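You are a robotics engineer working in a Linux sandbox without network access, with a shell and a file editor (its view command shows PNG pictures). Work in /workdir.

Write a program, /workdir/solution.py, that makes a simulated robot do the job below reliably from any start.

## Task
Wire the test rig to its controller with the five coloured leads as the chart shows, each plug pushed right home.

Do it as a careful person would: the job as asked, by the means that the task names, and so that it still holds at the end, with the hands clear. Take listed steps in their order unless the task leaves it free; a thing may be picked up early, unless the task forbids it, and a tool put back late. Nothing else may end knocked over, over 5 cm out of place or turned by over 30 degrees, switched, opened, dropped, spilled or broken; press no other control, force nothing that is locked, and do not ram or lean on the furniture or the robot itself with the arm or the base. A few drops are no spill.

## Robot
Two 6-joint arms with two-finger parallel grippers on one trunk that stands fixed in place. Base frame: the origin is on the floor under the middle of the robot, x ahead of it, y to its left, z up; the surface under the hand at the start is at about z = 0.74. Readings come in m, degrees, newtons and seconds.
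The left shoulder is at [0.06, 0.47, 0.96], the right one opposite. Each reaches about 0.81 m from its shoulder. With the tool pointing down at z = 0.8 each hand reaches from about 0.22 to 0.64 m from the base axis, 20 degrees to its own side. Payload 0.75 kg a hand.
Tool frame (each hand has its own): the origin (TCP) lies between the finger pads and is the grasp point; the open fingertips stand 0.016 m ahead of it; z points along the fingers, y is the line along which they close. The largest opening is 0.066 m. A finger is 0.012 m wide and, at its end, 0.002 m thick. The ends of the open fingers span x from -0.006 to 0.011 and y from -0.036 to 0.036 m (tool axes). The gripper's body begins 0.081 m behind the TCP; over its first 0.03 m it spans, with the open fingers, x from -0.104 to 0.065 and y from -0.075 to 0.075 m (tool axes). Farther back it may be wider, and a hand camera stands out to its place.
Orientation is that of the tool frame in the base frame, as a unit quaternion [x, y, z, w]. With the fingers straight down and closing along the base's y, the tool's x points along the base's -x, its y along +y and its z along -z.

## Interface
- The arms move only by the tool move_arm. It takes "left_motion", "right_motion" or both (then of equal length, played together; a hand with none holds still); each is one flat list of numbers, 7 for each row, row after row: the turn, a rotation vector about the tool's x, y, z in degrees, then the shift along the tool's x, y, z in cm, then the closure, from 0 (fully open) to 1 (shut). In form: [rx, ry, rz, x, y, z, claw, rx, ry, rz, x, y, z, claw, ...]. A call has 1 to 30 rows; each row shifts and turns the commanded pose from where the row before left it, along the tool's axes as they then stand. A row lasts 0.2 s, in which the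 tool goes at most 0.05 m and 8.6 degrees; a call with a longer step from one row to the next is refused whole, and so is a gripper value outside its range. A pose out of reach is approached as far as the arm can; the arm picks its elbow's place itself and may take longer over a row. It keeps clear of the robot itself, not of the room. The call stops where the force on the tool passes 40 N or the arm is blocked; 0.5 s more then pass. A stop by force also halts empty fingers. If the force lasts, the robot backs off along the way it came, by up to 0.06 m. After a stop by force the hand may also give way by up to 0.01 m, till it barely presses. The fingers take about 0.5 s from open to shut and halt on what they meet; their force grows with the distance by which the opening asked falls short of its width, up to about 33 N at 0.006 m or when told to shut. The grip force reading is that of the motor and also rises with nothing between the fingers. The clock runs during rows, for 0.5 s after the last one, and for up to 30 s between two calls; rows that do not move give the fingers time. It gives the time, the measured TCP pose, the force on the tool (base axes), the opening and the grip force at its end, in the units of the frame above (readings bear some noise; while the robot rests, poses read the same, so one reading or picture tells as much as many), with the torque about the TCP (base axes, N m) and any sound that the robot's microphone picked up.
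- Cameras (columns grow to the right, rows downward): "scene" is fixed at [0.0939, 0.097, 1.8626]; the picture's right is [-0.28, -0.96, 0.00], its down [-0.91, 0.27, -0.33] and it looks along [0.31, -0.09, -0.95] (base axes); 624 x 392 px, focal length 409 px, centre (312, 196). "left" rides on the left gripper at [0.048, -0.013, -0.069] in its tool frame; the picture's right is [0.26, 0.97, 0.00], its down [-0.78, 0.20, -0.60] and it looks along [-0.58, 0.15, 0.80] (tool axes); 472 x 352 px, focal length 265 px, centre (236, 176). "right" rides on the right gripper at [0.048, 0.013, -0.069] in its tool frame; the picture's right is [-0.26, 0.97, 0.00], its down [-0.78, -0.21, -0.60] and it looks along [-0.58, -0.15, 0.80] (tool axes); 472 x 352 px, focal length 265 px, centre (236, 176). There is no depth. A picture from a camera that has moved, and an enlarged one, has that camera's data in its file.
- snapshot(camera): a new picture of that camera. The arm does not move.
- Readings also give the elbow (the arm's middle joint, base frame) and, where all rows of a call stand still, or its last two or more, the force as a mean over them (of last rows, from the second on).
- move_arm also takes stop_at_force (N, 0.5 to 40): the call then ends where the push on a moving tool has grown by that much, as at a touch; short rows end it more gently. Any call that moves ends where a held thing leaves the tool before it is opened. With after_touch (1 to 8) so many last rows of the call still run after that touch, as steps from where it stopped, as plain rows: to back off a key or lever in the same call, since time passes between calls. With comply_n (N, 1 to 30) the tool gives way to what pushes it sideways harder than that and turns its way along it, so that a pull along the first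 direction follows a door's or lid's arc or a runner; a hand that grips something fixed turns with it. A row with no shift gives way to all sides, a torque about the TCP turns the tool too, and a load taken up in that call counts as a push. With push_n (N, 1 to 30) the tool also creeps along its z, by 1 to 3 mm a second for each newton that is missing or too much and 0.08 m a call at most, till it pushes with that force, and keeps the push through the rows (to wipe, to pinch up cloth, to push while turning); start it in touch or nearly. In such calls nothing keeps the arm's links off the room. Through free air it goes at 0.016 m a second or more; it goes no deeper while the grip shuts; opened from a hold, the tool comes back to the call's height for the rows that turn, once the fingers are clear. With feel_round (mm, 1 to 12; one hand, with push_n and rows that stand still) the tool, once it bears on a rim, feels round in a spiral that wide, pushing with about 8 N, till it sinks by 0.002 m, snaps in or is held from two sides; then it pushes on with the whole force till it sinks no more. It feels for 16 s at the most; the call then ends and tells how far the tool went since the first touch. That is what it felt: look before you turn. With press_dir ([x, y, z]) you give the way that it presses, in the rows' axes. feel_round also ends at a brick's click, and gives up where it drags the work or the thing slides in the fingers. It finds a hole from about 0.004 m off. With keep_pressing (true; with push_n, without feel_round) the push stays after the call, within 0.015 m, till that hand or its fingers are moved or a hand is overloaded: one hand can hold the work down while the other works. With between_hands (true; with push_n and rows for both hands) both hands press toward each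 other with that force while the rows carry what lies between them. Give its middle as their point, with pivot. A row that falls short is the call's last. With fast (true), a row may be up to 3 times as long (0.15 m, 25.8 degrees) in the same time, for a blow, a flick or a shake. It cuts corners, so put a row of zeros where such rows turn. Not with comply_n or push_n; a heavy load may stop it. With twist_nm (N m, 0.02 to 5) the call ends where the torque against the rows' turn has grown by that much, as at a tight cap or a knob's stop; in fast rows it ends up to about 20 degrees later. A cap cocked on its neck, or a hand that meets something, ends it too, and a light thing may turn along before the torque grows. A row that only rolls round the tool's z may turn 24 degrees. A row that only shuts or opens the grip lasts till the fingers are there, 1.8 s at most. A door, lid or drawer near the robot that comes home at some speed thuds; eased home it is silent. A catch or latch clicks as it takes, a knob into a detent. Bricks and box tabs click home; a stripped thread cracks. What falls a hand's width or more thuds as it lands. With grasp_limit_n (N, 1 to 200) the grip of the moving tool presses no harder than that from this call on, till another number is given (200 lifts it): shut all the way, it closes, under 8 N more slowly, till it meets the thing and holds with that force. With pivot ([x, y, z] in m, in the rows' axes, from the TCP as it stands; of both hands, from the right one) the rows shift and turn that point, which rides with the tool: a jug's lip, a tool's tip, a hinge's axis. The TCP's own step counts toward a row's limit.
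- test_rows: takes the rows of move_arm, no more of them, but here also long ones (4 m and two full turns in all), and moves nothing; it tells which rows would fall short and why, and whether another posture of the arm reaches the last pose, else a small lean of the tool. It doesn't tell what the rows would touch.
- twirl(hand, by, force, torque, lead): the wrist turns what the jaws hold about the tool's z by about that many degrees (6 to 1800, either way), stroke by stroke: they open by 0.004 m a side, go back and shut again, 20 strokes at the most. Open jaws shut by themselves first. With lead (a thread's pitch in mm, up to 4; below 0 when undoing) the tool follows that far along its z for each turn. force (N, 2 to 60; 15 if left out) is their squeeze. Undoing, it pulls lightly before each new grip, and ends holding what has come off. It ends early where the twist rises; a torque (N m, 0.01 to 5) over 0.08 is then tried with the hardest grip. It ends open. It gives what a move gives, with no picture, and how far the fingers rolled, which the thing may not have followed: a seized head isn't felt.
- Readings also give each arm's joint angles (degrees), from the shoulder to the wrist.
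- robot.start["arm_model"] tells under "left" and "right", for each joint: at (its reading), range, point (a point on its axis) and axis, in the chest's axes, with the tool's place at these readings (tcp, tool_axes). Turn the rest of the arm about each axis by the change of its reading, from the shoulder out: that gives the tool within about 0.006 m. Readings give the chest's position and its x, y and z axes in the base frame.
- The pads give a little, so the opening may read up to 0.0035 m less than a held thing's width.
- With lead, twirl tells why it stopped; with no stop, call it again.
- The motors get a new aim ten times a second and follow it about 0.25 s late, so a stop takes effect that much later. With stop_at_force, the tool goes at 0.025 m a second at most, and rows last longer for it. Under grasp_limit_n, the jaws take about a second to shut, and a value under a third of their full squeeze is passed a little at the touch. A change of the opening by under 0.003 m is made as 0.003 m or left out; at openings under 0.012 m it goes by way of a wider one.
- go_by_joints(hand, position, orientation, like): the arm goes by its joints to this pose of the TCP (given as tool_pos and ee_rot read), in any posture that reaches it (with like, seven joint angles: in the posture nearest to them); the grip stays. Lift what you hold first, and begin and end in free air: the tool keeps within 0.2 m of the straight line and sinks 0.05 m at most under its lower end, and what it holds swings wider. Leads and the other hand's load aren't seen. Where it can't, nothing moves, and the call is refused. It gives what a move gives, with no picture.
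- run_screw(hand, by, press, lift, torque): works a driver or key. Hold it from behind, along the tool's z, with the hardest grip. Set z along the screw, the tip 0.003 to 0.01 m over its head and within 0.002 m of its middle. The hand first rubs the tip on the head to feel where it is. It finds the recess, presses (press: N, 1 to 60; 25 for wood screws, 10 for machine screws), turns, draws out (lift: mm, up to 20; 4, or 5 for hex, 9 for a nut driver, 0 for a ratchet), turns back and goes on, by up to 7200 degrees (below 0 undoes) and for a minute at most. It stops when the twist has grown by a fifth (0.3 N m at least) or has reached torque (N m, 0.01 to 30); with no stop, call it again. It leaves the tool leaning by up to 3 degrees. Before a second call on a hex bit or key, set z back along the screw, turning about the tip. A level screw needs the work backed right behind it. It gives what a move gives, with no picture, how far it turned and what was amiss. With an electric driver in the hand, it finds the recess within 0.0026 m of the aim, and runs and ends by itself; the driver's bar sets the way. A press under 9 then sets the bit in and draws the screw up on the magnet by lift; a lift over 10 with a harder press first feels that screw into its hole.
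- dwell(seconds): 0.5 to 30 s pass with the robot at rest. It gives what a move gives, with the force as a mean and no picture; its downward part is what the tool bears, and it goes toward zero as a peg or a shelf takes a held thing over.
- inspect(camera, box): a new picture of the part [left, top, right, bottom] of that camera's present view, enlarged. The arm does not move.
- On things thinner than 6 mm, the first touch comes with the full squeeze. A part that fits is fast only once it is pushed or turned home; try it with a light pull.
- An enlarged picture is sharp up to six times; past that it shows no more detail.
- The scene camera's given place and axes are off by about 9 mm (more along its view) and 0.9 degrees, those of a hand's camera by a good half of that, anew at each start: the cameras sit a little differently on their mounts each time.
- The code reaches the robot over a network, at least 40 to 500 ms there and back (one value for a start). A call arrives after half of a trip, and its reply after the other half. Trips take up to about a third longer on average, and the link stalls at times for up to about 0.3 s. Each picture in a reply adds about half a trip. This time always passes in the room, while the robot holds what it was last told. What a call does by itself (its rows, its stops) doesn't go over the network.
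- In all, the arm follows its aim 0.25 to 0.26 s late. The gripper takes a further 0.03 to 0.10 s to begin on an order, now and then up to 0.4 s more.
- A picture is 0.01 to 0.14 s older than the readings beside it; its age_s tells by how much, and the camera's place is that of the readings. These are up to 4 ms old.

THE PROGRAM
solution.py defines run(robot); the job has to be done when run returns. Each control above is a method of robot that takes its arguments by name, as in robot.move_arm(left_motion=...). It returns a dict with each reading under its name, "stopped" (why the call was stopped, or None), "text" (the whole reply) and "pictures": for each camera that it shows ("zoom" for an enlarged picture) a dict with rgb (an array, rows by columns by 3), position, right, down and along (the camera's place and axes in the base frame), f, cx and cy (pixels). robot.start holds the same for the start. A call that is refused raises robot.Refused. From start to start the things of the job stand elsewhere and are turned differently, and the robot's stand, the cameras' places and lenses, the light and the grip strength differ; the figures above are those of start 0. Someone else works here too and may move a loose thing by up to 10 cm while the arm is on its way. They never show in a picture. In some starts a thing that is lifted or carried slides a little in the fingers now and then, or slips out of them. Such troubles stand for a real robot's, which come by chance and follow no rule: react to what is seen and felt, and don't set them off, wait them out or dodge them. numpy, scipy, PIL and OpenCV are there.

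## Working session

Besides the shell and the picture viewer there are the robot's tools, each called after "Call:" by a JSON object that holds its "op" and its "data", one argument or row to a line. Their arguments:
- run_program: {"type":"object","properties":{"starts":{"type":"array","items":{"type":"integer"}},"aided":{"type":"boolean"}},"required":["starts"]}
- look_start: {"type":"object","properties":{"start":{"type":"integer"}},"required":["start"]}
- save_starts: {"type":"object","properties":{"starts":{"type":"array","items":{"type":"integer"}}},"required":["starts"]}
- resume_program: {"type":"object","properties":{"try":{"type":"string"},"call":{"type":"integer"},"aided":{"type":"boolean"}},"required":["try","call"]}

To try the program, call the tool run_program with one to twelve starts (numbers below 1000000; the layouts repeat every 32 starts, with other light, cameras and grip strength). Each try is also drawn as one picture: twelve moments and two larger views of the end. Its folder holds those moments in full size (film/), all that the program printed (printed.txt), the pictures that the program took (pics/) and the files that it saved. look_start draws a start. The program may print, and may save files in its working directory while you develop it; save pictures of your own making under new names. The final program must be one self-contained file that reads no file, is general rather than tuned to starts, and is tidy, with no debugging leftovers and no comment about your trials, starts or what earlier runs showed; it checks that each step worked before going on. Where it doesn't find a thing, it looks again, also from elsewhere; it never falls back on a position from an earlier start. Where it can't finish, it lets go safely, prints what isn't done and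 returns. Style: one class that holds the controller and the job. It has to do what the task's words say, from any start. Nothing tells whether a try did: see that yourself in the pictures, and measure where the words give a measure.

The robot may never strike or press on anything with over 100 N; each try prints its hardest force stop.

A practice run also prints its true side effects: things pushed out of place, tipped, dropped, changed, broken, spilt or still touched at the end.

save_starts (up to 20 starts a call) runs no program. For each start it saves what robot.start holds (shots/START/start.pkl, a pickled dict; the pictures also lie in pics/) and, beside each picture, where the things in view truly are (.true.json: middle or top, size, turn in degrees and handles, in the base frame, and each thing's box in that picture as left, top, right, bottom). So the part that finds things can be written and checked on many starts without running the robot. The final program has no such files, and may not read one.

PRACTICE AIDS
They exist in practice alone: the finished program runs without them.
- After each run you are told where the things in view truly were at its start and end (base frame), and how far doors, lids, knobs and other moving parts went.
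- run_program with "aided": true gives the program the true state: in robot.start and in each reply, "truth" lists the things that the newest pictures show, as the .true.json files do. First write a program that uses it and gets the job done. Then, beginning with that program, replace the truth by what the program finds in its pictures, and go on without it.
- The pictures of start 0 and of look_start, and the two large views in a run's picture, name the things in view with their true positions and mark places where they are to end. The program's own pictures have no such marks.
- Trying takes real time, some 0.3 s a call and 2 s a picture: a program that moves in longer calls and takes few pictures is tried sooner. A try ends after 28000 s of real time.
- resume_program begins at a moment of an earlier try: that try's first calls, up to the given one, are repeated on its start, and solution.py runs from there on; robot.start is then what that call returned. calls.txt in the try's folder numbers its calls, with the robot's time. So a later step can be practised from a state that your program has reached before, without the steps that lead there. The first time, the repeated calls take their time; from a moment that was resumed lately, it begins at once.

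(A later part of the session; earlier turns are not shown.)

```bash
cd /workdir && sed -n 420,900p solution.py
```

```text
            # The black plastic is a little bluer than the table, and shadows are less so; from afar it looks paler.
            level, grey = rgb.max(axis=-1), np.ptp([red, green, blue], axis=0) < 0.45
            palest, least_blue = (0.68, (level - 0.6) / 2) if afar else (0.55, np.minimum(level - 0.33, 0))
            return grey & (level < palest) & (2 * blue - red - green > least_blue)
        if colour == "red":
            return (red - green > 0.55) & (green - blue < 0.3)
        if colour == "yellow":
            return (green - blue > 0.45) & (red - green > -0.1)
        if colour == "green":
            return (green - red > 0.4) & (green - blue > 0.12)
        return (blue - red > 0.65) & (blue - green > 0.35)

    @staticmethod
    def strength(view, colour):
        """An image that is high on this colour and low on the table and the panels."""
        weights = {"red": (1, -0.5, -0.5), "yellow": (0.5, 0.5, -1), "green": (-1, 1, 0), "blue": (-0.7, -0.3, 1),
                   "black": (-0.2, -0.5, -0.3)}
        return view.rgb @ np.float32(weights[colour])

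    def fit(self, view, image, outline, prior, spread, start=None, reach=0.03, contrast=0.03):
        """Fit a thing's outline to the edges where the image falls off.

        outline(pose) gives short segments in the thing's frame, clockwise in the
        picture.  spread is how far the pose may be off the prior, along (m) and
        about (degrees) its own axes; reach is the angle within which edges are
        sought at first.  Returns the pose and, for each segment, whether an edge
        lies on it (1), none does (0) or it is out of sight (NaN).
        """
        pose = prior if start is None else start
        stiffness = 1 / np.r_[spread[:3], np.radians(spread[3:])] ** 2
        noise = 0.25 + view.focal / 2000
        for radius in np.geomspace(max(reach * view.focal, 4 * noise), 4 * noise, 6):
            segments = outline(pose)
            points = segments.mean(axis=1)
            ends = self.project(view, carry(pose, segments))
            along = ends[:, 1] - ends[:, 0]
            normals = along[:, ::-1] * (1, -1) / (norm(along, axis=1)[:, None] + 1e-9)
            pixels = self.project(view, carry(pose, points))
            edges, found, seen = self.find_edges(view, image, pixels, normals, radius, contrast)
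            for _ in range(3):
                local = carry(inverse(view.pose) @ pose, points)
                misses = np.sum((self.project(view, carry(pose, points)) - edges) * normals, axis=1)
                slope = np.c_[normals, -np.sum(normals * local[:, :2], axis=1) / local[:, 2]]
                slope = (slope * view.focal / local[:, 2:]) @ view.pose[:3, :3].T @ pose[:3, :3]
                jacobian = np.c_[slope, np.cross(points, slope)]
                weights = found / (1 + (3 * misses / radius) ** 2) / (radius / 2) ** 2
                drift = (gap(pose, prior).reshape(2, 3) @ pose[:3, :3]).ravel()
                step = np.linalg.solve((jacobian.T * weights) @ jacobian + np.diag(stiffness),
                                       -jacobian.T @ (weights * misses) - stiffness * drift)
                pose = nudge(pose, (step.reshape(2, 3) @ pose[:3, :3].T).ravel())
        return pose, np.where(seen, found & (np.abs(misses) < 2.5 * noise), np.nan)

    def find_edges(self, view, image, pixels, normals, radius, contrast):
        """The steepest fall of the image along each normal, within the radius."""
        offsets = np.arange(-np.ceil(radius) - 1.5, np.ceil(radius) + 2, 0.5)
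        lines = pixels[:, None] + offsets[:, None] * normals[:, None]
        profile = self.sample(image, lines)
        profile[self.sample(view.hidden, lines, 1) > 0] = np.nan
        fall = np.nan_to_num(profile[:, :-4] - profile[:, 4:])
        offsets = offsets[2:-2]
        best = 1 + np.argmax((fall * np.exp(-0.5 * (offsets / radius) ** 2))[:, 1:-1], axis=1)
        before, peak, after = (fall[np.arange(len(fall)), best + k] for k in (-1, 0, 1))
        fine = np.clip((before - after) / np.minimum(2 * (before + after - 2 * peak), -1e-6), -1, 1)
        edges = pixels + (offsets[best] + fine / 2)[:, None] * normals
        middle = profile.shape[1] // 2
        seen = ~np.isnan(profile[:, middle - 4:middle + 5]).any(axis=1)
        return edges, (peak > contrast) & (before != 0) & (after != 0), seen

    def best_fit(self, view, image, outline, prior, spread, shifts, **options):
        """The fit with the most edges, from starts shifted along the prior's axes."""
        fits = [self.fit(view, image, outline, prior, spread, prior @ frame(shift), **options)
                for shift in shifts]
        return max(fits, key=lambda fit: np.nansum(fit[1]))

    @staticmethod
    def split(start, end, count):
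        points = np.linspace(start, end, count + 1)
        return np.stack([points[:-1], points[1:]], axis=1)

    @staticmethod
    def ring(x, radius, count):
        """Points round the x axis, clockwise when seen along it."""
        angles = (np.arange(count) + 0.5) * 2 * np.pi / count
        return np.c_[np.full(count, x), radius * np.cos(angles), radius * np.sin(angles)]

    def circle(self, centre, radius, count):
        points = self.ring(0.0, radius / np.cos(np.pi / count), count) + centre
        return np.stack([points, np.roll(points, -1, axis=0)], axis=1)

    def plug_solids(self):
        corner = 1 / np.cos(np.pi / 8)
        body = [(0.0, PLUG_RADIUS), (-PLUG_BODY, PLUG_RADIUS), (-PLUG_BODY - 0.003, 0.005)]
        sleeve = [(-PLUG_BODY - 0.003, 0.0045), (-PLUG_LENGTH, 0.0028)]
        return (np.vstack([self.ring(x, radius * corner, 8) for x, radius in body]),
                np.vstack([self.ring(x, radius, 16) for x, radius in sleeve]))

    def plug_outline(self, view):
        solids = self.plug_solids()

        def outline(pose):
            pixels = [self.project(view, carry(pose, solid)).astype(np.float32) for solid in solids]
            hulls = [cv2.convexHull(own, returnPoints=False)[:, 0] for own in pixels]
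            segments = []
            for own, other in ((0, 1), (1, 0)):
                for a, b in zip(hulls[own], np.roll(hulls[own], -1)):
                    if max(solids[own][[a, b], 0]) < -PLUG_LENGTH + 0.001:
                        continue
                    count = int(norm(pixels[own][a] - pixels[own][b]) / view.focal / 0.011 + 0.5)
                    pieces = self.split(solids[own][a], solids[own][b], count)
                    middles = self.split(pixels[own][a], pixels[own][b], count).mean(axis=1)
                    cover = pixels[other][hulls[other]]
                    segments += [piece for piece, middle in zip(pieces, middles.tolist())
                                 if cv2.pointPolygonTest(cover, middle, True) < -1]
            return np.array(segments or np.zeros((1, 2, 3)))
        return outline

    # --------------------------------------------------------------- finding

    def calibrate_camera(self, hand, view):
        """Find the hand camera's true place on the gripper from its open fingers; returns whether it did."""
        segments = []
        for side in (-1, 1):
            back, outer, front, ridge_back, ridge_front = self.finger(
                (TIP_BACK, TIP_OUTER, TIP_FRONT, RIDGE_BACK, RIDGE_FRONT), side, self.opening(hand))
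            lines = [self.split(outer, ridge_back, 20)[1:], self.split(front, back, 10)[2:-2],
                     self.split(ridge_front, front, 20)[:-1]]
            segments.append(np.vstack(lines)[:, ::side])
        segments = np.vstack(segments)
        view.hidden[:] = 0
        shifts = np.mgrid[-2:3, -2:3, -2:3].reshape(3, -1).T * 0.006
        tool, hits = self.best_fit(view, self.strength(view, "black"), lambda pose: segments,
                                   self.pose(hand), [0.008] * 3 + [0.3] * 3,
                                   shifts[norm(shifts, axis=1) < 0.0125], reach=0.06)
        if np.nanmean(hits) < 0.75:
            return False
        self.arms[hand].mount = inverse(tool) @ view.pose
        return True

    @staticmethod
    def table_grid(x_range, y_range, height, cell):
        x, y = np.meshgrid(np.arange(*x_range, cell), np.arange(*y_range, cell), indexing="ij")
        return np.stack([x, y, np.full_like(x, height)], axis=-1)

    @staticmethod
    def blobs(mask, width, bridge=1):
        """The parts of a mask that are at least so many cells wide, largest first."""
        mask = mask.astype(np.uint8)
        for kind, size in ((cv2.MORPH_CLOSE, bridge), (cv2.MORPH_OPEN, width)):
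            mask = cv2.morphologyEx(mask, kind, cv2.getStructuringElement(cv2.MORPH_ELLIPSE, (size, size)))
        count, labels, stats, _ = cv2.connectedComponentsWithStats(mask)
        return [labels == k for k in sorted(range(1, count), key=lambda k: -stats[k, 4])]

    def find_boxes(self, view):
        """Place the controller by its teal lid, and the rig roughly beside it; returns whether it did."""
        box, cell = self.boxes["right"], 0.002
        grid = self.table_grid((0.3, 0.95), (-0.7, 0.7), TABLE + box.height, cell)
        red, green, blue = np.moveaxis(self.flatten(view, grid), -1, 0)
        teal = (blue > 1.35 * red) & (green > 1.2 * red) & (green < 0.7)
        for lid in self.blobs(teal, 15, bridge=9)[:3]:
            points = grid[lid][:, :2]
            far = [points[points[:, 1] == y, 0].max() for y in np.unique(points[:, 1])]
            across = np.unique(points[:, 1])
            area = lid.sum() * cell ** 2
            if not (0.9 < np.ptp(across) / box.width < 1.2 and 0.85 < area / (box.width * box.depth) < 1.3):
                continue
            yaw = -np.degrees(np.arctan(np.polyfit(across[25:-25], far[25:-25], 1)[0]))
            local = points @ turn("z", yaw)[:2, :2]
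            low, high = np.percentile(local, [1, 99], axis=0)
            # The box's teal flank shows on the side toward the camera, so the other side counts.
            seen_from_left = view.pose[1, 3] > points[:, 1].mean()
            middle = low[1] + 0.49 * box.width if seen_from_left else high[1] - 0.49 * box.width
            box.pose = turn("z", yaw) @ frame((high[0] - 0.99 * box.depth, middle, TABLE))
            self.boxes["left"].pose = box.pose @ frame((0, BOX_SPACING, 0))
            return True
        return False

    def socket(self, hand, index):
        box = self.boxes[hand]
        return box.pose @ frame((0, box.sockets[index], box.socket_height))

    def discs_in(self, view, plane):
        """Where dark discs of a socket's size show near a plane's y axis, in its frame."""
        y, z = np.meshgrid(np.arange(-0.2, 0.2, 0.001), np.arange(-0.06, 0.06, 0.001), indexing="ij")
        grid = np.stack([0 * y, y, z], axis=-1)
        grey = np.log(self.flatten(view, carry(plane, grid))[..., 1] + 0.1)
        inner, outer = ([np.roll(grey, step, axis=(0, 1))
                         for step in np.round(self.ring(0, radius, 16)[:, 1:]).astype(int)]
                        for radius in (7.5, 15))
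        rims = np.sort(np.nan_to_num(np.subtract(outer, inner)), axis=0)[3]
        return [grid[blob].mean(axis=0) for blob in self.blobs(rims > 0.08, 3)]

    def fit_panel(self, hand, view, index, spread):
        """A socket's pose, from the outlines of all the sockets in the picture."""
        box, prior = self.boxes[hand], self.socket(hand, index)
        centres = np.array([(0, y - box.sockets[index], 0) for y in box.sockets])
        segments = np.vstack([self.circle(centre, DISC_RADIUS, 32) for centre in centres])
        discs = self.discs_in(view, prior)
        shifts = [disc - centre for disc in discs for centre in centres if norm(disc - centre) < 2 * spread]
        if not shifts:
            return None
        sketch = np.zeros(view.hidden.shape, np.float32)
        for disc in discs:
            rim = carry(prior, self.ring(0, DISC_RADIUS, 24) + disc)
            cv2.fillConvexPoly(sketch, self.project(view, rim).astype(np.int32), 1.0)
        spreads, fits = [spread] * 3 + [4] * 3, []
        for shift in shifts:
            pose = prior @ frame(shift)
            for image, reach in ((cv2.blur(sketch, (3, 3)), 0.08), (self.strength(view, "black"), 0.012)):
                pose, hits = self.fit(view, image, lambda pose: segments, prior, spreads, pose, reach)
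            fits.append((pose, hits))
        pose, hits = max(fits, key=lambda fit: np.nansum(fit[1]))
        counts = np.nansum(hits.reshape(len(centres), -1), axis=1)
        if np.sum(counts > 12) < 3 or np.nanmean(hits) < 0.85:
            return None
        # The red socket tells the row's sockets from one another.
        rgb = self.flatten(view, carry(pose, [self.ring(0, 0.007, 12) + centre for centre in centres]))
        reds = np.sum(rgb[..., 0] > 1.35 * rgb[..., 1], axis=1) > 3
        if reds[1:].any() or not (reds[0] or box.surveyed and counts[0] < 20):
            return None
        return pose

    def on_free_table(self, view, grid):
        """Where the picture shows the table top in front of and beside the boxes."""
        mask = deepcopy(view)
        mask.hidden[:] = 0
        for box in self.boxes.values():
            corners = [(x, y * box.width / 2, z) for x in (0.004, box.depth + 0.1) for y in (-1, 1)
                       for z in (0, box.height)]
            self.hide(mask, carry(box.pose, corners))
        return self.sample(mask.hidden, self.project(view, grid), 1) == 0

    def plugs_in(self, rgb, grid, colour, afar=False):
        """Poses of the plugs of this colour in a picture flattened onto the table, best first."""
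        unsure = np.isnan(rgb[..., 0]) | self.shows_others(rgb, colour, "black")
        image = np.where(unsure, 0.25, self.is_colour(rgb, colour, afar))
        image = cv2.blur(image.astype(np.float32), (3, 3))[::2, ::2]
        cells = np.moveaxis(np.mgrid[-19:20, -19:20, :1], 0, -1)[:, :, 0] * 2.0
        yaws, scores = np.arange(0, 360, 7.5), []
        for yaw in yaws:
            x, y, _ = np.moveaxis(carry(turn("z", -yaw), cells), -1, 0)
            kernel = 0
            for (back, front), (inner, outer), weight in PLUG_PATTERN:
                part = np.clip(np.minimum(x - back, front - x) / 2 + 0.5, 0, 1)
                part *= np.clip(np.minimum(np.abs(y) - inner, outer - np.abs(y)) / 2 + 0.5, 0, 1)
                kernel = kernel + weight * part / part.sum()
            scores.append(cv2.filter2D(image, -1, kernel.astype(np.float32), borderType=cv2.BORDER_REPLICATE))
        best, plugs = np.max(scores, axis=0), []
        while best.max() > 0.72 and len(plugs) < 5:
            row, column = np.unravel_index(best.argmax(), best.shape)
            yaw = yaws[np.argmax([score[row, column] for score in scores])]
            plugs.append(frame(grid[2 * row, 2 * column]) @ turn("z", yaw) @ frame((0.015, 0, 0)))
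            cv2.circle(best, (int(column), int(row)), 14, 0, -1)
        return plugs

    def shows_others(self, rgb, *colours):
        return np.any([self.is_colour(rgb, other) for other in PIN if other not in colours], axis=0)

    def leads_in(self, rgb, colour):
        """Where a picture flattened onto the table shows this lead, and how far each place is from the others."""
        own, others = (cv2.morphologyEx(mask.astype(np.uint8), cv2.MORPH_OPEN, np.ones((2, 2)))
                       for mask in (self.is_colour(rgb, colour), self.shows_others(rgb, colour)))
        return own > 0, cv2.distanceTransform(1 - others, cv2.DIST_L2, 3) / np.float32(1000)

    def at(self, image, grid, points, outside):
        """Values of an image of the table at these points."""
        return self.sample(image, (points - grid[0, 0])[..., 1::-1] / 0.001 + 0.5, outside)

    # ------------------------------------------------------------------- job

    def park(self, *hands):
        """Draw the hands back to where they hide nothing from the scene camera."""
        ways = {hand: [frame((x, SIDE[hand] * y, 1.03)) @ attitude(0) for x, y in ((0.2, 0.2), (0.02, 0.17))]
                for hand in hands if self.reading(hand)[0, 3] > 0.1}
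        if ways:
            self.move_hands(ways)

    def unpark(self, *hands):
        ways = {hand: [frame((0.2, SIDE[hand] * 0.2, 1.03)) @ attitude(0)]
                for hand in hands if self.reading(hand)[0, 3] < 0.1}
        if ways:
            self.move_hands(ways)

    def easiest_roll(self, hand, poses, tilt=TILT):
        """The least roll of the tool about these poses' x that leaves the joints room."""
        def merit(roll):
            spare = min(self.spare_reach(hand, pose @ attitude(tilt, roll)) for pose in poses)
            return min(spare, 12) - 0.1 * abs(roll)
        return max(-SIDE[hand] * np.arange(0, 31, 10), key=merit)

    def survey(self, hand):
        """Measure a box's panel from several postures, and with it the joints' offsets."""
        box, sightings = self.boxes[hand], []
        self.unpark(hand)
        stands = [(1, 0.0, 0, 0), (3, 0.0, 0, 25), (2, 0.0, 0, -25), (2, 0.0, 25, 0), (2, 0.0, -25, 0),
                  (1, 0.03, 0, 0), (1, -0.03, 0, 15), (1, 0.06, 0, -15), (3, 0.0, 0, 0), (2, 0.0, 0, 0)]
        for index, aside, yaw, roll in stands:
            back, up = (0.05, 0.085) if box.surveyed else (0.065, 0.11)
            stand = self.socket(hand, index) @ turn("z", yaw) @ frame((-back, aside, up))
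            roll = roll or self.easiest_roll(hand, [stand])
            stand = stand @ frame((0, 0.085 * np.sin(np.radians(-roll)), 0)) @ attitude(TILT, roll)
            if len(sightings) == 4 or self.spare_reach(hand, stand) < 0:
                continue
            self.move(hand, stand)
            socket = self.fit_panel(hand, self.look(hand), index, 0.015 if box.surveyed else 0.035)
            if socket is not None:
                origin = socket @ frame((0, -box.sockets[index], -box.socket_height))
                sightings.append((self.reading(hand), self.joints(hand), inverse(self.pose(hand)) @ origin))
                self.adjust(hand, sightings)
        if len(sightings) < 2:
            raise RuntimeError(f"the {box.name}'s sockets were not found")

    def adjust(self, hand, sightings):
        """The joint offsets and the upright box that agree best with the sightings."""
        def box_at(values):
            return frame(values[6:9]) @ turn("z", values[9])

        def misses(values):
            offsets, own = values[:6], []
            for reading, angles, seen in sightings:
                tool = self.correction(hand, angles, offsets) @ reading
                miss = gap(box_at(values), tool @ seen)
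                own += [miss[:3] / 0.001, miss[3:] / 0.005]
            return np.concatenate([*own, offsets / 0.04, gap(tool, reading)[:3] / 0.005,
                                   [(values[8] - TABLE) / 0.001]])

        box = self.boxes[hand]
        values = least_squares(misses, np.r_[np.zeros(6), box.pose[:3, 3], heading(box.pose)]).x
        self.arms[hand].offsets, box.pose, box.surveyed = values[:6], box_at(values), True

    def scan(self, closely=False):
        """Picture the table from above; returns the poses of its loose plugs by colour, likeliest first."""
        front = min(box.pose[0, 3] for box in self.boxes.values())
        span = [self.boxes[hand].pose[1, 3] + 0.42 * SIDE[hand] for hand in ("right", "left")]
        grid = self.table_grid((front - 0.33, front + 0.1), span, TABLE + PLUG_RADIUS, 0.001)
        rgb = np.full(grid.shape, np.nan, np.float32)
        for part in np.array_split(np.arange(grid.shape[1]), 3):
            view = self.look("scene", grid[:, part].reshape(-1, 3)[::23])
            rgb[:, part] = self.level(self.flatten(view, grid[:, part]))
        # Whatever is dark and wider than a plug is the robot, seen in front of the table.
        dark = ((rgb.max(axis=-1) < 0.8) & (grid[..., 0] > front - 0.275)).astype(np.uint8)
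        robot = cv2.dilate(cv2.erode(dark, np.ones((29, 29))), np.ones((49, 49))) > 0
        rgb[robot | ~self.on_free_table(self.scene, grid)] = np.nan
        if closely:
            self.scan_by_hand(rgb, grid, front)
        rgb[grid[..., 0] < front - 0.315] = np.nan
        self.table, loose = SimpleNamespace(rgb=rgb, grid=grid, leads={}, distances={}), {}
        for colour in PIN:
            self.table.leads[colour], self.table.distances[colour] = self.leads_in(rgb, colour)
            sockets = [self.target(hand, colour) for hand in SIDE if (hand, colour) in self.plugged]
            plugs = [plug for plug in self.plugs_in(rgb, grid, colour, afar=not closely)
                     if plug[0, 3] > front - 0.297 and not any(self.seems_in(plug, socket) for socket in sockets)]
            hopeful = [plug for plug in plugs if self.failures_at(plug) < 2 + closely]
            loose[colour] = sorted(hopeful, key=self.failures_at)
        return loose

    def failures_at(self, plug):
        """How often a hand has failed to take a plug at this place."""
        return sum(is_close(plug, spot, 0.02, 181) for spot in self.shunned)

    def scan_by_hand(self, rgb, grid, front):
        """Lay the hand cameras' views of the table over the scene camera's."""
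        nearest = np.full(grid.shape[:2], 0.2)
        for hand, side in SIDE.items():
            self.unpark(hand)
            self.set_claw(hand, FULL_OPENING)
            for back, y in ((0.13, 0.12), (0.13, 0.3), (0.13, 0.48), (0.27, 0.48), (0.27, 0.3), (0.27, 0.12)):
                self.move(hand, frame((front - back, side * y, TABLE + 0.25)) @ attitude(-10))
                view = self.look(hand)
                seen = self.level(self.flatten(view, grid))
                distance = norm(grid[..., :2] - (front - back + 0.02, side * y), axis=-1)
                better = (distance < nearest) & ~np.isnan(seen[..., 0]) & self.on_free_table(view, grid)
                rgb[better], nearest[better] = seen[better], distance[better]
            self.park(hand)

    @staticmethod
    def level(rgb):
        """Even out the light over a picture of the table."""
        small = np.clip(np.nan_to_num(rgb[::4, ::4], nan=1.0), 0.6, 1.6)
        light = cv2.medianBlur((small * 150).astype(np.uint8), 15) / np.float32(150)
        return rgb / cv2.resize(light, rgb.shape[1::-1])

    def seems_in(self, plug, socket):
        """Whether what looks like a lying plug is the one in this socket."""
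        eye = self.scene.pose[:3, 3]
        raised = eye + (plug[:3, 3] - eye) * (socket[2, 3] - eye[2]) / (plug[2, 3] - eye[2])
        seen = carry(inverse(socket), raised + plug[:3, 0] * -PLUG_BODY / 2)
        return -0.05 < seen[0] < 0.02 and abs(seen[1]) < 0.03 and abs(plug[:3, 0] @ socket[:3, 0]) > 0.8

    def target(self, hand, colour):
        return self.socket(hand, CHART[colour][hand == "right"])

    # -------------------------------------------------------------- planning

    def room(self, tool, opening, correction=np.eye(4)):
        """How far the gripper at this pose stays from the trunk, the boxes and the plugs in them.

        The robot guards its trunk by its readings, so that limit moves with their correction.
        """
        lines = [self.split((x, -half, z), (x, half, z), 12).reshape(-1, 3) for x, half, z in BODY]
        for side in (-1, 1):
            front, heel, *knuckle = self.finger((TIP_FRONT, HEEL, *KNUCKLE), side, opening)
            lines += [np.linspace(tip, corner, 6) for tip, corner in
                      ((front, knuckle[2]), (heel, knuckle[0]), (heel, knuckle[3]), (front, knuckle[3]))]
        blocks = [(correction, (-1, -1, 0), (TRUNK[0], 1, TRUNK[1]))]
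        for box in self.boxes.values():
            half, (setback, top) = box.width / 2, box.machinery
            blocks += [(box.pose, (0, -half, -1), (box.depth, half, box.height)),
                       (box.pose, (setback, -half, -1), (box.depth, half, top))]
        blocks += [(self.target(*end), (-0.05, -0.008, -0.008), (0, 0.008, 0.008)) for end in self.plugged]
        points, least = carry(tool, np.vstack(lines)), np.inf
        for pose, low, high in blocks:
            local = carry(inverse(pose), points)
            outside = np.maximum(low - local, local - high)
            least = min(least, (norm(np.maximum(outside, 0), axis=1) + np.minimum(outside.max(axis=1), 0)).min())
        return least

    def strain(self, hand, tool, opening):
        """The cost of gripping at this pose with too little room or too near the joints' ends."""
        angles = self.posture(hand, tool)
        if angles is None:
            return 1000.0
        correction = self.correction(hand, angles, self.arms[hand].offsets)
        room = min(self.room(tool @ frame((max(back - 0.035, 0) / 2, 0, -back)),
                             opening + max(back - 0.016, 0) / 2, correction)
                   for back in (0, 0.016, 0.035, 0.06, 0.085))
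        spare = min(self.spare_reach(hand, pose) for pose in (tool, hovering(tool)))
        return 15000 * max(0.005 - room, 0) + 10 * max(4 - spare, 0)

    def hold(self, place=FIRM_PLACE, yaw=0, tilt=TILT, roll=0, opening=0.024, clearance=0.0005):
        """The tool's pose in the frame of a lying plug, its fingertips so far above the table."""
        tool = frame((-place, 0, 0)) @ turn("z", yaw) @ attitude(tilt, roll) @ frame((-0.003, 0, -0.016))
        tips = [self.finger((HEEL, TIP_FRONT), side, opening) for side in (-1, 1)]
        lowest = carry(tool, np.vstack(tips))[:, 2].min()
        return tool @ frame((0, 0, (lowest + PLUG_RADIUS - clearance) / -tool[2, 2]))

    def plan_grip(self, hand, plug, spaces):
        """The best grip on a lying plug, given the space beside each place on it.

        Where another lead lies close, the fingertips stay above it.
        """
        grips = []
        ways = product(GRIP_PLACES.items(), (0, 10, -10, 180), (TILT, 10, -10), range(-40, 41, 8))
        for (place, (_, width)), yaw, tilt, roll in ways:
            lack = width / 2 + 0.0043 - spaces[place]
            firm = place == FIRM_PLACE and lack <= 0 and yaw == 0 and tilt == TILT and abs(roll) <= 16
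            cost = (abs(roll) + min(abs(yaw), 20) + 1000 * abs(place - FIRM_PLACE)
                    + (0 if firm else 22 + 0.3 * abs(tilt - 10)) + (15 + 4000 * lack if lack > 0 else 0))
            opening = width + (0.0075 if abs(roll) <= 8 else 0.0045) + 0.002 * (abs(yaw) == 10)
            clearance = 0.0 if abs(roll) >= 16 else 0.004 if lack > 0 else 0.0005
            grips.append(SimpleNamespace(place=place, opening=opening, firm=firm, cost=cost,
                                         way=(place, yaw, tilt, roll, opening, clearance)))
        best = None
        for grip in sorted(grips, key=lambda grip: grip.cost):
            if best is None or grip.cost < best.cost:
                grip.tool = self.hold(*grip.way)
                grip.cost += self.strain(hand, plug @ grip.tool, grip.opening)
                best = grip if best is None or grip.cost < best.cost else best
        return best

    def elbow_room(self, colour, plug, place=FIRM_PLACE):
        """How far the other leads lie from this place on a plug."""
        axis = [(x - place, 0, 0) for x in (-0.006, -0.002, 0.002, 0.006, 0.01)]
        return self.at(self.table.distances[colour], self.table.grid, carry(plug, axis), 0).min()

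    def share_out(self, colour, plugs):
        """Which hand takes which of a lead's loose plugs."""
        hands = [hand for hand in SIDE if (hand, colour) not in self.plugged]
        plugs = sorted(plugs[:len(hands)], key=lambda plug: -plug[1, 3])
        if len(plugs) < len(hands):
            hands = ["left" if plug[1, 0] + 5 * plug[1, 3] > 0 else "right" for plug in plugs]
        return dict(zip(hands, plugs))

    def hindrance(self, colour, plug, own_socket):
        """How much a lead, once it is plugged in, would be in the way of another lead's loose plug.

        Its plugs may stand over that plug, its loop may cover it, or catch its cord on the way to its socket.
        """
        left, right = (self.target(hand, colour) for hand in SIDE)
        tails = carry(inverse(plug), [carry(socket, (-0.04, 0, 0)) for socket in (left, right)])
        beneath = sum(15 * max(0.09 - abs(y), 0) for x, y, _ in tails if -0.14 < x < 0.04)
        middle, half = (left[:2, 3] + right[:2, 3]) / 2, (left[1, 3] - right[1, 3]) / 2
```

```bash
cd /workdir && sed -n 900,1451p solution.py | head -c 29500
```

```text
        middle, half = (left[:2, 3] + right[:2, 3]) / 2, (left[1, 3] - right[1, 3]) / 2
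        depth = PLUG_LENGTH + np.sqrt(max(2 * (CORD_LENGTH / np.pi) ** 2 - half ** 2, 0))
        outside = (norm((plug[:2, 3] - middle) / (depth, half)) - 1) * depth
        caught = np.clip(0.5 - outside / 0.08, 0, 1) * (0.3 + (abs(own_socket[1, 3] - middle[1]) > half))
        return beneath + 2 * max(0.05 - abs(outside), 0) + 4 * half ** 2 * caught

    def choose(self, loose, whole):
        """The lead to wire next and its plugs by hand; with whole, one whose loose plugs are all in sight.

        A half-wired lead comes first, then one that lies clear and begins the order with the least hindrance.
        """
        leads = {colour: self.share_out(colour, plugs) for colour, plugs in loose.items()}
        hindrances = {(first, later): sum(self.hindrance(first, plug, self.target(hand, later))
                                          for hand, plug in leads[later].items())
                      for first, later in permutations(leads, 2)}
        options = []
        for colour, plugs in leads.items():
            wired = sum((hand, colour) in self.plugged for hand in SIDE)
            if plugs and not (whole and wired + len(plugs) < 2):
                cost = 0.3 * sum(self.troubles.count((hand, colour)) for hand in plugs) - 0.5 * wired
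                cost += sum(0.2 * (self.boxes[hand].pose[0, 3] - plug[0, 3])
                            + 10 * max(0.016 - self.elbow_room(colour, plug), 0) for hand, plug in plugs.items())
                cost += min(sum(hindrances[pair] for pair in combinations((colour, *rest), 2))
                            for rest in permutations(other for other in leads if leads[other] and other != colour))
                options.append((cost, colour, plugs))
        return min(options)[1:] if options else None

    def plan_tug(self, hand, colour, rgb, grid, end):
        """The tool's pose that takes a lead by a free stretch of its cord, not far from this end."""
        own, space = self.leads_in(rgb, colour)
        own &= norm(grid - end, axis=-1) > 0.055
        points = grid[own]
        costs = np.abs(norm(points - end, axis=1) - 0.09) + 10 * np.maximum(0.025 - space[own], 0)
        for point in points[np.argsort(costs)][::20]:
            stretch = points[norm(points - point, axis=1) < 0.012]
            x, y, _ = np.linalg.svd(stretch - stretch.mean(axis=0))[2][0]
            place = frame((*stretch.mean(axis=0)[:2], TABLE + PLUG_RADIUS)) @ turn("z", np.degrees(np.arctan2(y, x)))
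            for yaw in (0, 180):
                tool = place @ self.hold(0, yaw, 10, opening=0.03, clearance=0.001)
                if len(stretch) > 30 and self.strain(hand, tool, 0.03) == 0:
                    return tool
        raise RuntimeError("the cord cannot be reached")

    def free_spot(self, hand):
        """A place for the held plug, near where it lay, at which it could be gripped firmly."""
        load, side, other = self.arms[hand].load, SIDE[hand], OTHER[hand]
        front, (x, y) = self.boxes[hand].pose[0, 3], load.origin[:2, 3]
        anchor, reach = load.origin[:2, 3], np.inf
        if self.arms[other].load or (other, load.colour) in self.plugged:
            anchor = (self.pose(other) if self.arms[other].load else self.target(other, load.colour))[:2, 3]
            reach = max(0.5, norm((self.pose(hand) @ load.pose)[:2, 3] - anchor))
            y = anchor[1] + side * min(side * (y - anchor[1]), reach)
        y = side * max(side * y, 0.16)
        options, depths = [], np.arange(max(0.275, front - 0.24), front - 0.08, 0.008)
        for outward in {np.clip(round(side * heading(load.origin)), 50, 100), 60, 0}:
            turned = turn("z", side * outward)
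            for new_x, inward in product(depths, np.arange(-0.04, 0.1, 0.015)):
                spot = frame((new_x, y - side * inward, TABLE + PLUG_RADIUS)) @ turned
                cost = (np.hypot(new_x - x, inward) + 2 * max(0.2 * abs(new_x - x) - inward, 0)
                        + 10 * max(0.026 - self.elbow_room(load.colour, spot), 0)
                        + 20 * max(norm(spot[:2, 3] - anchor) - reach, 0)
                        + 0.03 * norm(gap(spot, load.origin)[3:]) + 0.1 * (outward == 0))
                options.append((cost, len(options), spot))
        least, best, firm = np.inf, None, self.hold()
        for cost, _, spot in sorted(options)[:150]:
            if cost < least:
                cost += (0.01 * self.strain(hand, spot @ firm, 0.024)
                         + 0.02 * self.strain(hand, spot @ inverse(load.pose), 0.026))
                least, best = (cost, spot) if cost < least else (least, best)
        return best

    def offer(self, hand, back, up=0.0):
        """The tool's pose that holds the plug in front of its seat, leaning clear of the panel."""
        load = self.arms[hand].load
        tilt = np.degrees(np.arctan2(load.pose[2, 0], -load.pose[0, 0]))
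        pin = frame((PIN[load.colour], 0, 0))
        lean = min(tilt - self.boxes[hand].least_tilt, 0)
        tip = load.socket @ frame((-back, 0, up)) @ pin @ turn("xy", load.roll, lean)
        return tip @ inverse(load.pose @ pin)

    def way_out(self, hand, height, inward):
        """Poses that lift the tool off the table, draw it back from the panel and slacken its lead."""
        here = self.pose(hand)
        back = min(self.boxes[hand].pose[0, 3] - 0.11 - here[0, 3], 0)
        return [frame((share * back, -SIDE[hand] * inward * (1 + 2 * share) / 3, max(TABLE + z - here[2, 3], 0))) @ here
                for share, z in ((0, 0.035), (1, height))]

    # ------------------------------------------------------------- measuring

    def plug_box(self, plug, margin):
        return carry(plug, [(x, y, 0) for x in (-PLUG_LENGTH - margin, margin) for y in (-margin, margin)])

    def look_past_others(self, hand, colour, plug, margin):
        """A picture of a plug's place, in which the other leads are marked as things that may cover it."""
        view = self.look(hand, self.plug_box(plug, margin))
        others = cv2.blur(self.shows_others(view.rgb, colour).astype(np.float32), (7, 7)) > 0.9
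        view.others = (others & (view.hidden == 0)).astype(np.uint8)
        view.hidden |= others
        return view

    @staticmethod
    def block(pose, low, high):
        """Points that fill a block in a pose's frame."""
        return carry(pose, list(product(*(np.arange(first, last + 1e-4, 0.002) for first, last in zip(low, high)))))

    def share(self, view, mask, points, outside=0):
        """How many of the points lie on a mask of the picture."""
        return self.sample(mask, self.project(view, points), outside).mean()

    def filled(self, view, plug, colour):
        """How much of a plug's body has its colour in the picture, of the part that nothing covers."""
        rgb = self.flatten(view, self.block(plug, (0.002 - PLUG_BODY, -0.006, 0), (-0.001, 0.006, 0)))
        bare = ~np.isnan(rgb[:, 0]) & ~self.shows_others(rgb, colour)
        return self.is_colour(rgb, colour).mean() / max(bare.mean(), 0.2)

    def fit_lying(self, view, colour, starts):
        """The best fit of a plug that lies flat or, failing that, has its tail held up by the cord."""
        image, outline, fits = self.strength(view, colour), self.plug_outline(view), []

        def merit(fit):
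            plug, hits = fit
            return (np.nansum(2 * hits - 1) + 20 * self.filled(view, plug, colour)
                    + 4 * plug[:3, 0] @ starts[0][:3, 0] - 0.5 * max(dip(plug) - 5, 0))

        for angle in (0, 12, 24, 36):
            # The height is held at first, lest the plug and its shadow pass for a nearer plug.
            plug, _ = max((self.fit(view, image, outline, start @ turn("y", angle), [0.01, 0.01, 0.0001, 20, 1, 15],
                                    reach=0.04) for start in starts), key=merit)
            fits += [self.fit(view, image, outline, plug, [0.003, 0.003, 0.0015, 20, 3, 5],
                              plug @ frame((0, aside, 0)), reach=0.012)
                     for aside in (0, -0.002, 0.002, -0.004, 0.004)]
            if np.nanmean(max(fits, key=merit)[1]) > 0.8:
                break
        return max(fits, key=merit)

    def sight(self, hand, colour, guess, within):
        """A lying plug's pose as the hand camera shows it near the guess, and whether other leads crowd it."""
        view = self.look_past_others(hand, colour, guess, within + 0.01)
        x, y, z = guess[:3, 3]
        grid = self.table_grid((x - 0.1, x + 0.1), (y - 0.1, y + 0.1), z, 0.001)
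        starts = [plug @ half_turn for plug in self.plugs_in(self.flatten(view, grid), grid, colour)[:2]
                  for half_turn in (np.eye(4), frame((-0.032, 0, 0)) @ turn("z", 180))]
        plug, hits = self.fit_lying(view, colour, [frame((x, y, z)) @ turn("z", heading(guess)), *starts])
        if (np.nansum(hits) < 14 or np.nanmean(hits) < 0.55 or self.filled(view, plug, colour) < 0.5
                or norm(plug[:3, 3] - guess[:3, 3]) > 0.02 + 1.5 * within):
            raise RuntimeError("no plug lies where it was seen")
        height = np.clip(plug[2, 3], TABLE + PLUG_RADIUS - 0.003, TABLE + PLUG_RADIUS + 0.006)
        plug = frame((*plug[:2, 3], height)) @ turn("zy", heading(plug), dip(plug) if dip(plug) > 8 else 0)
        surroundings = self.block(plug, (-0.04, -0.012, 0.004), (0.012, 0.012, 0.018))
        return plug, self.share(view, view.others, surroundings) > 0.01

    @staticmethod
    def unrolled(held):
        """A held plug's pose, rolled about its own axis till its y lies across the fingers."""
        axis = held[:3, 0]
        across = (0, 1, 0) - axis[1] * axis
        across /= norm(across)
        return frame(held[:3, 3], np.column_stack([axis, across, np.cross(axis, across)]))

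    def holds(self, hand):
        return self.arms[hand].load is not None and ON_BODY[0] < self.opening(hand) < ON_BODY[1] + 0.001

    def fit_held(self, hand, view):
        """The held plug's pose in the tool's frame."""
        tool, load = self.pose(hand), self.arms[hand].load
        axis = load.pose[:3, 0] * (1, 0, 1) / norm(load.pose[:3:2, 0])
        prior = self.unrolled(frame(load.pose[:3, 3] * (1, 0, 1), axis[:, None]))
        shifts = [(x, 0, z) for x in (-0.005, 0, 0.005) for z in (-0.003, 0, 0.003)]
        plug, hits = self.best_fit(view, self.strength(view, load.colour), self.plug_outline(view), tool @ prior,
                                   [0.005, 0.0007, 0.003, 2, 5, 1.5], shifts, reach=0.025)
        if np.nansum(hits) < 15 or np.nanmean(hits) < 0.55:
            raise RuntimeError("the plug does not sit right in the fingers")
        return self.unrolled(inverse(tool) @ plug)

    def fit_socket(self, view, socket, plug, colour, spread):
        """A socket's pose, bettered by what the picture shows of its disc past the plug."""
        pin = np.vstack([self.ring(x, 0.003, 8) for x in (0, PIN[colour])])
        for solid in (*self.plug_solids(), pin):
            self.hide(view, carry(plug, solid), 0.003)
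        segments = self.circle((0, 0, 0), DISC_RADIUS, 64)
        shifts = np.mgrid[-1:2, -1:2, -1:2].reshape(3, -1).T * spread
        seen, hits = self.best_fit(view, self.strength(view, "black"), lambda pose: segments, socket,
                                   [*spread, 0.01, 0.01, 0.01], shifts, reach=0.015)
        return seen if np.nansum(hits) > 10 and np.nanmean(hits) > 0.6 else socket

    def stands_out(self, hand, colour):
        """Look down on a socket; returns how far its plug is from home, or None if it has none."""
        socket = self.target(hand, colour)
        for back, up, tilt in ((0.035, 0.095, 8), (0.06, 0.075, 15)):
            stand = socket @ frame((-back, 0, up))
            roll = self.easiest_roll(hand, [stand], tilt)
            self.move(hand, stand @ frame((0, up * np.tan(np.radians(-roll)), 0)) @ attitude(tilt, roll))
            view = self.look(hand, self.plug_box(socket, 0.02))
            whole = deepcopy(view)
            # The socket's disc may have the plug's own colour.
            self.hide(view, carry(socket, self.ring(0, DISC_RADIUS + 0.003, 16)))
            plug, hits = self.best_fit(view, self.strength(view, colour), self.plug_outline(view), socket,
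                                       [0.005, 0.002, 0.0002, 20, 3, 3],
                                       [(x, 0, 0) for x in (0, -0.004, -0.008, -0.012)], reach=0.02)
            if np.nansum(hits) >= 12 and self.filled(view, plug, colour) >= 0.4:
                return -(inverse(self.fit_socket(whole, socket, plug, colour, (0.002, 0.002, 0.0001))) @ plug)[0, 3]
        return None

    # -------------------------------------------------------------- handling

    def hover(self, hand, pose):
        """Go to a pose over the table, by a high way where it is far."""
        here = self.pose(hand)
        high = [frame((0, 0, max(TABLE + 0.18 - end[2, 3], 0))) @ end for end in (here, pose)]
        self.move(hand, *([] if is_close(pose, here, 0.08, 45) else high), pose)

    def line_up(self, hand, colour, plug, spaces):
        """Bring the open fingers round a lying plug; returns its pose, the grip and whether other leads crowd it."""
        grip = self.plan_grip(hand, plug, spaces)
        self.set_claw(hand, 0.05)
        for plans_left in (2, 1, 0):
            over = hovering(plug @ grip.tool)
            self.hover(hand, over)
            plug, _ = self.sight(hand, colour, plug, 0.04)
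            if plans_left:
                grip = self.plan_grip(hand, plug, spaces)
            if is_close(hovering(plug @ grip.tool), over, 0.045, 25):
                break
        self.set_claw(hand, grip.opening + 0.012)
        self.move(hand, plug @ grip.tool @ frame((0, 0, -0.035)), stride=0.02)
        plug, crowded = self.sight(hand, colour, plug, 0.006)
        if crowded:
            plug = self.edge_in(hand, colour, plug, grip)
        else:
            self.set_claw(hand, grip.opening)
            self.settle(hand, plug @ grip.tool @ frame((0, 0, -0.016)), 0.0015, 3)
        self.move(hand, plug @ grip.tool @ frame((0, 0, -0.006)), stride=0.012)
        self.settle(hand, plug @ grip.tool, 0.001, 3)
        return plug, grip, crowded

    def edge_in(self, hand, colour, plug, grip):
        """Slide the shut fingers over a plug and open them there, so that no other lead gets between them.

        Returns the plug's pose after that.
        """
        tips = carry(grip.tool, (HEEL, TIP_FRONT))
        rise = PLUG_RADIUS + 0.0015 - (tips[:, 1:] @ -grip.tool[1:3, 2]).min() / norm(grip.tool[1:3, 2])
        entry = plug @ grip.tool @ frame((0, 0, -rise / norm(grip.tool[1:3, 2])))
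        above = frame((0, 0, -0.04))
        self.move(hand, entry @ above, stride=0.02)
        view = self.look_past_others(hand, colour, plug, 0.04)

        def risk(start):
            crossing = self.share(view, view.hidden, self.block(start, (-0.006, -0.006, 0), (0.016, 0.006, 0.016)), 1)
            return crossing + 3 * norm(gap(start, entry)) + (self.room(start, 0.0) < 0.003)

        start = min((frame((x, y, 0)) @ entry for x, y in product(np.arange(-0.03, 0.031, 0.006), repeat=2)), key=risk)
        self.set_opening(hand, 0.0)
        self.move(hand, start @ above, start @ frame((0, 0, -0.004)), stride=0.015)
        self.settle(hand, start, 0.001, 2)
        self.settle(hand, entry, 0.0015, 2)
        self.set_opening(hand, grip.opening)
        return self.sight(hand, colour, plug, 0.006)[0]

    def draw_back(self, hand):
        """Draw the held plug back from under the other leads."""
        load = self.arms[hand].load
        goal = frame(-0.035 * load.origin[:3, 0] + (0, 0, 0.004)) @ self.pose(hand)
        if self.room(goal, 0.015) > 0.003:
            self.move(hand, goal, stride=0.012)
            load.origin = load.origin @ frame((-0.035, 0, 0))

    def is_fouled(self, hand):
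        """Lift the held plug a little; returns whether another lead comes along on it."""
        load = self.arms[hand].load
        self.move(hand, frame((0, 0, 0.03)) @ self.pose(hand), stride=0.012)
        plug = self.pose(hand) @ load.pose
        view = self.look_past_others(hand, load.colour, plug, 0.012)
        return self.share(view, view.others, self.block(plug, (-0.026, -0.003, 0.004), (0, 0.003, 0.004))) > 0.04

    def pick(self, hand, colour, plug):
        """Take hold of a lying plug; one that cannot be gripped firmly is first laid in a better place."""
        spaces = {place: self.elbow_room(colour, plug, place) for place in GRIP_PLACES}
        for _ in range(5):
            plug, grip, crowded = self.line_up(hand, colour, plug, spaces)
            self.set_opening(hand, 0.0)
            least, most = GRIP_PLACES[grip.place]
            if not least < self.opening(hand) < most:
                spaces[grip.place] = min(spaces[grip.place], most / 2 + 0.004) - 0.004
                self.let_go(hand)
                continue
            socket = self.target(hand, colour)
            self.arms[hand].load = SimpleNamespace(
                colour=colour, pose=inverse(self.pose(hand)) @ plug, origin=plug, socket=socket,
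                roll=self.easiest_roll(hand, [socket @ frame((-back, 0, 0.008)) for back in (0.005, 0.06)]))
            if crowded:
                self.draw_back(hand)
            if grip.firm and not (crowded and self.is_fouled(hand)):
                return
            plug, spaces = self.lay(hand), dict.fromkeys(GRIP_PLACES, np.inf)
        raise RuntimeError("the plug cannot be gripped firmly")

    def tug(self, hand, colour):
        """Draw a plug that cannot be found or taken into the open by its cord."""
        cord = self.table.grid[self.table.leads[colour]]
        if not len(cord):
            raise RuntimeError("the lead is not in sight")
        end, rgb, grid = cord[np.argmax(SIDE[hand] * cord[:, 1])], self.table.rgb, self.table.grid
        self.set_claw(hand, 0.05)
        tool = self.plan_tug(hand, colour, rgb, grid, end)
        self.hover(hand, hovering(tool))
        x, y, z = tool[:3, 3]
        grid = self.table_grid((x - 0.05, x + 0.05), (y - 0.05, y + 0.05), TABLE + 0.004, 0.001)
        tool = self.plan_tug(hand, colour, self.flatten(self.look(hand), grid), grid, end)
        self.set_claw(hand, 0.03)
        self.move(hand, tool @ frame((0, 0, -0.04)), tool @ frame((0, 0, -0.004)), stride=0.015)
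        self.settle(hand, tool, 0.001, 2)
        self.set_opening(hand, 0.0)
        pull = (tool[:3, 3] - end) * (1, 1, 0)
        pull *= np.clip(norm(pull) + 0.02, 0.08, 0.14) / norm(pull)
        pull[0] = np.clip(tool[0, 3] + pull[0], 0.29, self.boxes[hand].pose[0, 3] - 0.1) - tool[0, 3]
        way = [frame(share * pull + (0, 0, up)) @ tool for share, up in ((0.1, 0.05), (0.9, 0.05), (1, 0.012))]
        self.move(hand, *way, stride=0.015)
        self.let_go(hand)
        self.shunned.clear()

    def lay(self, hand):
        """Put the held plug down at a free spot and let go; returns the spot."""
        spot = self.free_spot(hand)
        goal = spot @ inverse(self.arms[hand].load.pose)
        self.move(hand, *self.way_out(hand, 0.045, 0.01), frame((0, 0, 0.035)) @ goal, frame((0, 0, 0.006)) @ goal,
                  stride=0.02)
        self.settle(hand, goal, 0.002, 2)
        self.let_go(hand)
        return spot

    def let_go(self, hand):
        self.arms[hand].load = None
        self.set_opening(hand, 0.026)
        self.move(hand, self.pose(hand) @ frame((0, 0, -0.05)), stride=0.02)

    def put_back(self, hand, colour):
        """Empty a hand whose plug did not get into its socket."""
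        load = self.arms[hand].load
        if load and self.opening(hand) > 0.002 and self.pose(hand)[2, 3] > TABLE + 0.025:
            self.lay(hand)
        elif self.arms[hand].claw == 1:
            self.let_go(hand)

    def bring(self, hands):
        """Carry the held plugs in step to the front of their sockets; returns whether they got there."""
        for _ in range(3):
            ways = {}
            for hand in filter(self.holds, hands):
                load = self.arms[hand].load
                load.pose = self.unrolled(load.pose)
                ways[hand] = [*self.way_out(hand, 0.08, 0.025), self.offer(hand, 0.065, 0.035), self.offer(hand, 0.05)]
            if not ways or not self.drive(ways, 0.025):
                return True
        return False

    def insert(self, hand, colour):
        """Line the held plug up with its socket and push it in."""
        load, pin = self.arms[hand].load, PIN[colour]
        for up, within in ((0, 0.002), (0, 0.001), (-0.002, 0.001), (0.002, 0.001)):
            if not self.holds(hand):
                raise RuntimeError("the plug slipped from the fingers")
            self.settle(hand, self.offer(hand, 0.04), 0.003, 2)
            view = self.look(hand, np.vstack([self.plug_box(self.pose(hand) @ load.pose, 0.012),
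                                              carry(load.socket, self.ring(0, 0.016, 8))]))
            load.pose = self.fit_held(hand, view)
            load.socket = frame((0, 0, up)) @ self.fit_socket(
                view, self.target(hand, colour), self.pose(hand) @ load.pose, colour, (0.0003, 0.002, 0.002))
            home = self.offer(hand, 0.0)
            if self.room(home, 0.015) < 0.001 or not is_close(load.pose, inverse(self.hold()), 0.012, 14):
                raise RuntimeError("the plug has slid too far in the fingers")
            for back in (0.014, 0.008, 0.003):
                self.move(hand, self.offer(hand, pin + back), stride=0.012)
            self.settle(hand, self.offer(hand, pin + 0.003), within, 3)
            # A plug that jams half way in goes on better with a new grip.
            if self.press(hand, home, load.socket[:3, 0], pin, PUSHES) < pin / 2 and self.holds(hand):
                return
            self.drive({hand: [self.offer(hand, pin + 0.01)]}, 0.005)
        raise RuntimeError("the plug does not go into its socket")

    def press(self, hand, home, way, pin, pushes):
        """Push the held plug on, ever harder, till it sinks no more; returns how far it is from home."""
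        def remainder():
            return (home[:3, 3] - self.pose(hand)[:3, 3]) @ way

        for force in pushes:
            left = remainder()
            goal = min(left - np.clip(left, 0.001, 0.003), pin - 0.004)
            if self.drive({hand: [frame(-goal * way) @ home]}, 0.004, force * way):
                return remainder()
            seated = force >= 16 and remainder() < 0.002 and left - remainder() < 0.0004
            missed = force >= 9 and remainder() > pin - 0.0015
            if seated or missed or remainder() < -0.003:
                break
        self.ease_off(hand, way)
        return remainder()

    def ease_off(self, hand, way):
        """Take the push off the tool, unless the robot has done so itself at an overload."""
        self.play({hand: [self.still(hand)]})
        if self.force(hand) @ way < -8:
            self.drive({hand: [self.pose(hand)]}, 0.01, 0.01 * way)
        else:
            self.drop_aim(hand)

    def reseat(self, hand, colour, out):
        """Grip a plug that stands out of its socket and push it on."""
        socket = self.target(hand, colour)
        home = socket @ turn("x", self.easiest_roll(hand, [socket])) @ self.hold()
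        goal = frame(-out * socket[:3, 0]) @ home
        self.set_claw(hand, 0.028)
        self.move(hand, goal @ frame((0, 0, -0.06)), goal @ frame((0, 0, -0.015)), stride=0.02)
        self.settle(hand, goal, 0.0008, 4)
        self.set_opening(hand, 0.0)
        self.press(hand, home, socket[:3, 0], PIN[colour], FIRM_PUSHES)
        self.let_go(hand)

    def withdraw(self, *hands):
        """Lift the empty hands clear of everything and park them."""
        for hand in hands:
            self.arms[hand].load = None
            self.set_claw(hand, max(self.opening(hand), 0.026))
            for _ in range(3):
                if self.pose(hand)[2, 3] < TABLE + 0.16:
                    self.drive({hand: self.way_out(hand, 0.2, 0.0)[1:]})
        self.park(*hands)

    # --------------------------------------------------------------- the job

    def prepare(self):
        """Calibrate the cameras and the arms, and measure where the sockets are."""
        for hand, side in SIDE.items():
            view = self.view_of(self.robot.start["pictures"][hand])
            for y in (0.3, 0.15, 0.4, None):
                if self.calibrate_camera(hand, view):
                    break
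                if y is None:
                    raise RuntimeError(f"the {hand} camera does not show its fingers clearly")
                self.move(hand, frame((0.33, side * y, TABLE + 0.2)) @ attitude(0))
                view = self.look(hand)
        self.park(*SIDE)
        seen = self.boxes["right"].pose if any(self.find_boxes(self.look("scene")) for _ in range(2)) else None
        if seen is None:
            self.unpark("right")
            self.move("right", frame((0.42, -0.18, TABLE + 0.42)) @ attitude(0))
            if not self.find_boxes(self.look("right")):
                raise RuntimeError("the controller is not in sight")
        for hand in ("right", "left"):
            self.survey(hand)
        self.park(*SIDE)
        if seen is not None:
            self.scene.pose = self.boxes["right"].pose @ inverse(seen) @ self.scene.pose

    def check(self, hand, colour):
        """See that a plug is home, and press it on where it is not."""
        for tries_left in (2, 1, 0):
            self.plugged.pop((hand, colour), None)
            out = self.stands_out(hand, colour)
            if out is None:
                raise RuntimeError("the socket is empty")
            self.plugged[hand, colour] = out
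            if out < HOME_GAP:
                return
            if tries_left:
                self.reseat(hand, colour, out)
        raise RuntimeError("the plug does not go right home")

    def plug_in(self, hand, colour):
        self.insert(hand, colour)
        self.let_go(hand)
        self.check(hand, colour)

    def attempt(self, step, hand, colour, *more):
        """Do a step on one end of a lead; returns whether it worked."""
        try:
            step(hand, colour, *more)
        except (RuntimeError, self.robot.Refused) as why:
            print(f"{hand} hand, {colour} lead: {why}")
            self.troubles.append((hand, colour))
            return False
        return True

    def connect(self, colour, plugs):
        """Take up a lead by its loose ends and plug them in; the hands end empty and parked."""
        self.unpark(*plugs)
        for hand, plug in plugs.items():
            if not self.attempt(self.pick, hand, colour, plug):
                self.shunned.append(plug)
                break
        else:
            if self.bring(plugs):
                for hand in plugs:
                    self.attempt(self.plug_in, hand, colour)
            else:
                self.troubles += [(hand, colour) for hand in plugs]
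        for hand in plugs:
            self.attempt(self.put_back, hand, colour)
        self.withdraw(*plugs)

    def recover(self, hand, colour):
        """Look for a missing plug in its socket, or else draw it out by its cord."""
        self.unpark(hand)
        self.set_claw(hand, FULL_OPENING)
        self.attempt(self.check, hand, colour)
        if (hand, colour) not in self.plugged:
            self.attempt(self.tug, hand, colour)
        self.withdraw(hand)

    def check_all(self):
        self.unpark(*SIDE)
        for hand in SIDE:
            self.set_claw(hand, FULL_OPENING)
            for colour in sorted(PIN, key=lambda colour: CHART[colour][hand == "right"]):
                self.attempt(self.check, hand, colour)
            self.withdraw(hand)

    def undone(self):
        return [end for end in product(SIDE, PIN) if self.plugged.get(end, np.inf) >= HOME_GAP]

    def plug_all(self, patience):
        """Plug in the loose ends, till none is left or so many steps have failed."""
        while len(self.troubles) < patience:
            missing = [end for end in self.undone() if end not in self.plugged]
            if not missing:
                return
            task = self.choose(self.scan(), whole=True) or self.choose(self.scan(closely=True), whole=False)
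            if task:
                self.connect(*task)
            else:
                self.recover(*min(missing, key=self.troubles.count))

    def wire(self):
        self.prepare()
        for patience in (10, 20, 30):
            self.plug_all(patience)
            self.check_all()
            if not self.undone():
                return

    def run(self):
        try:
            self.wire()
        except (RuntimeError, self.robot.Refused) as why:
            print(f"Stopped: {why}")
            for hand in SIDE:
                self.set_opening(hand, max(self.opening(hand), 0.026))
        for hand, colour in self.undone():
            print(f"Not done: the {colour} plug is not home in the {self.boxes[hand].name}")


def run(robot):
    Wiring(robot).run()
```

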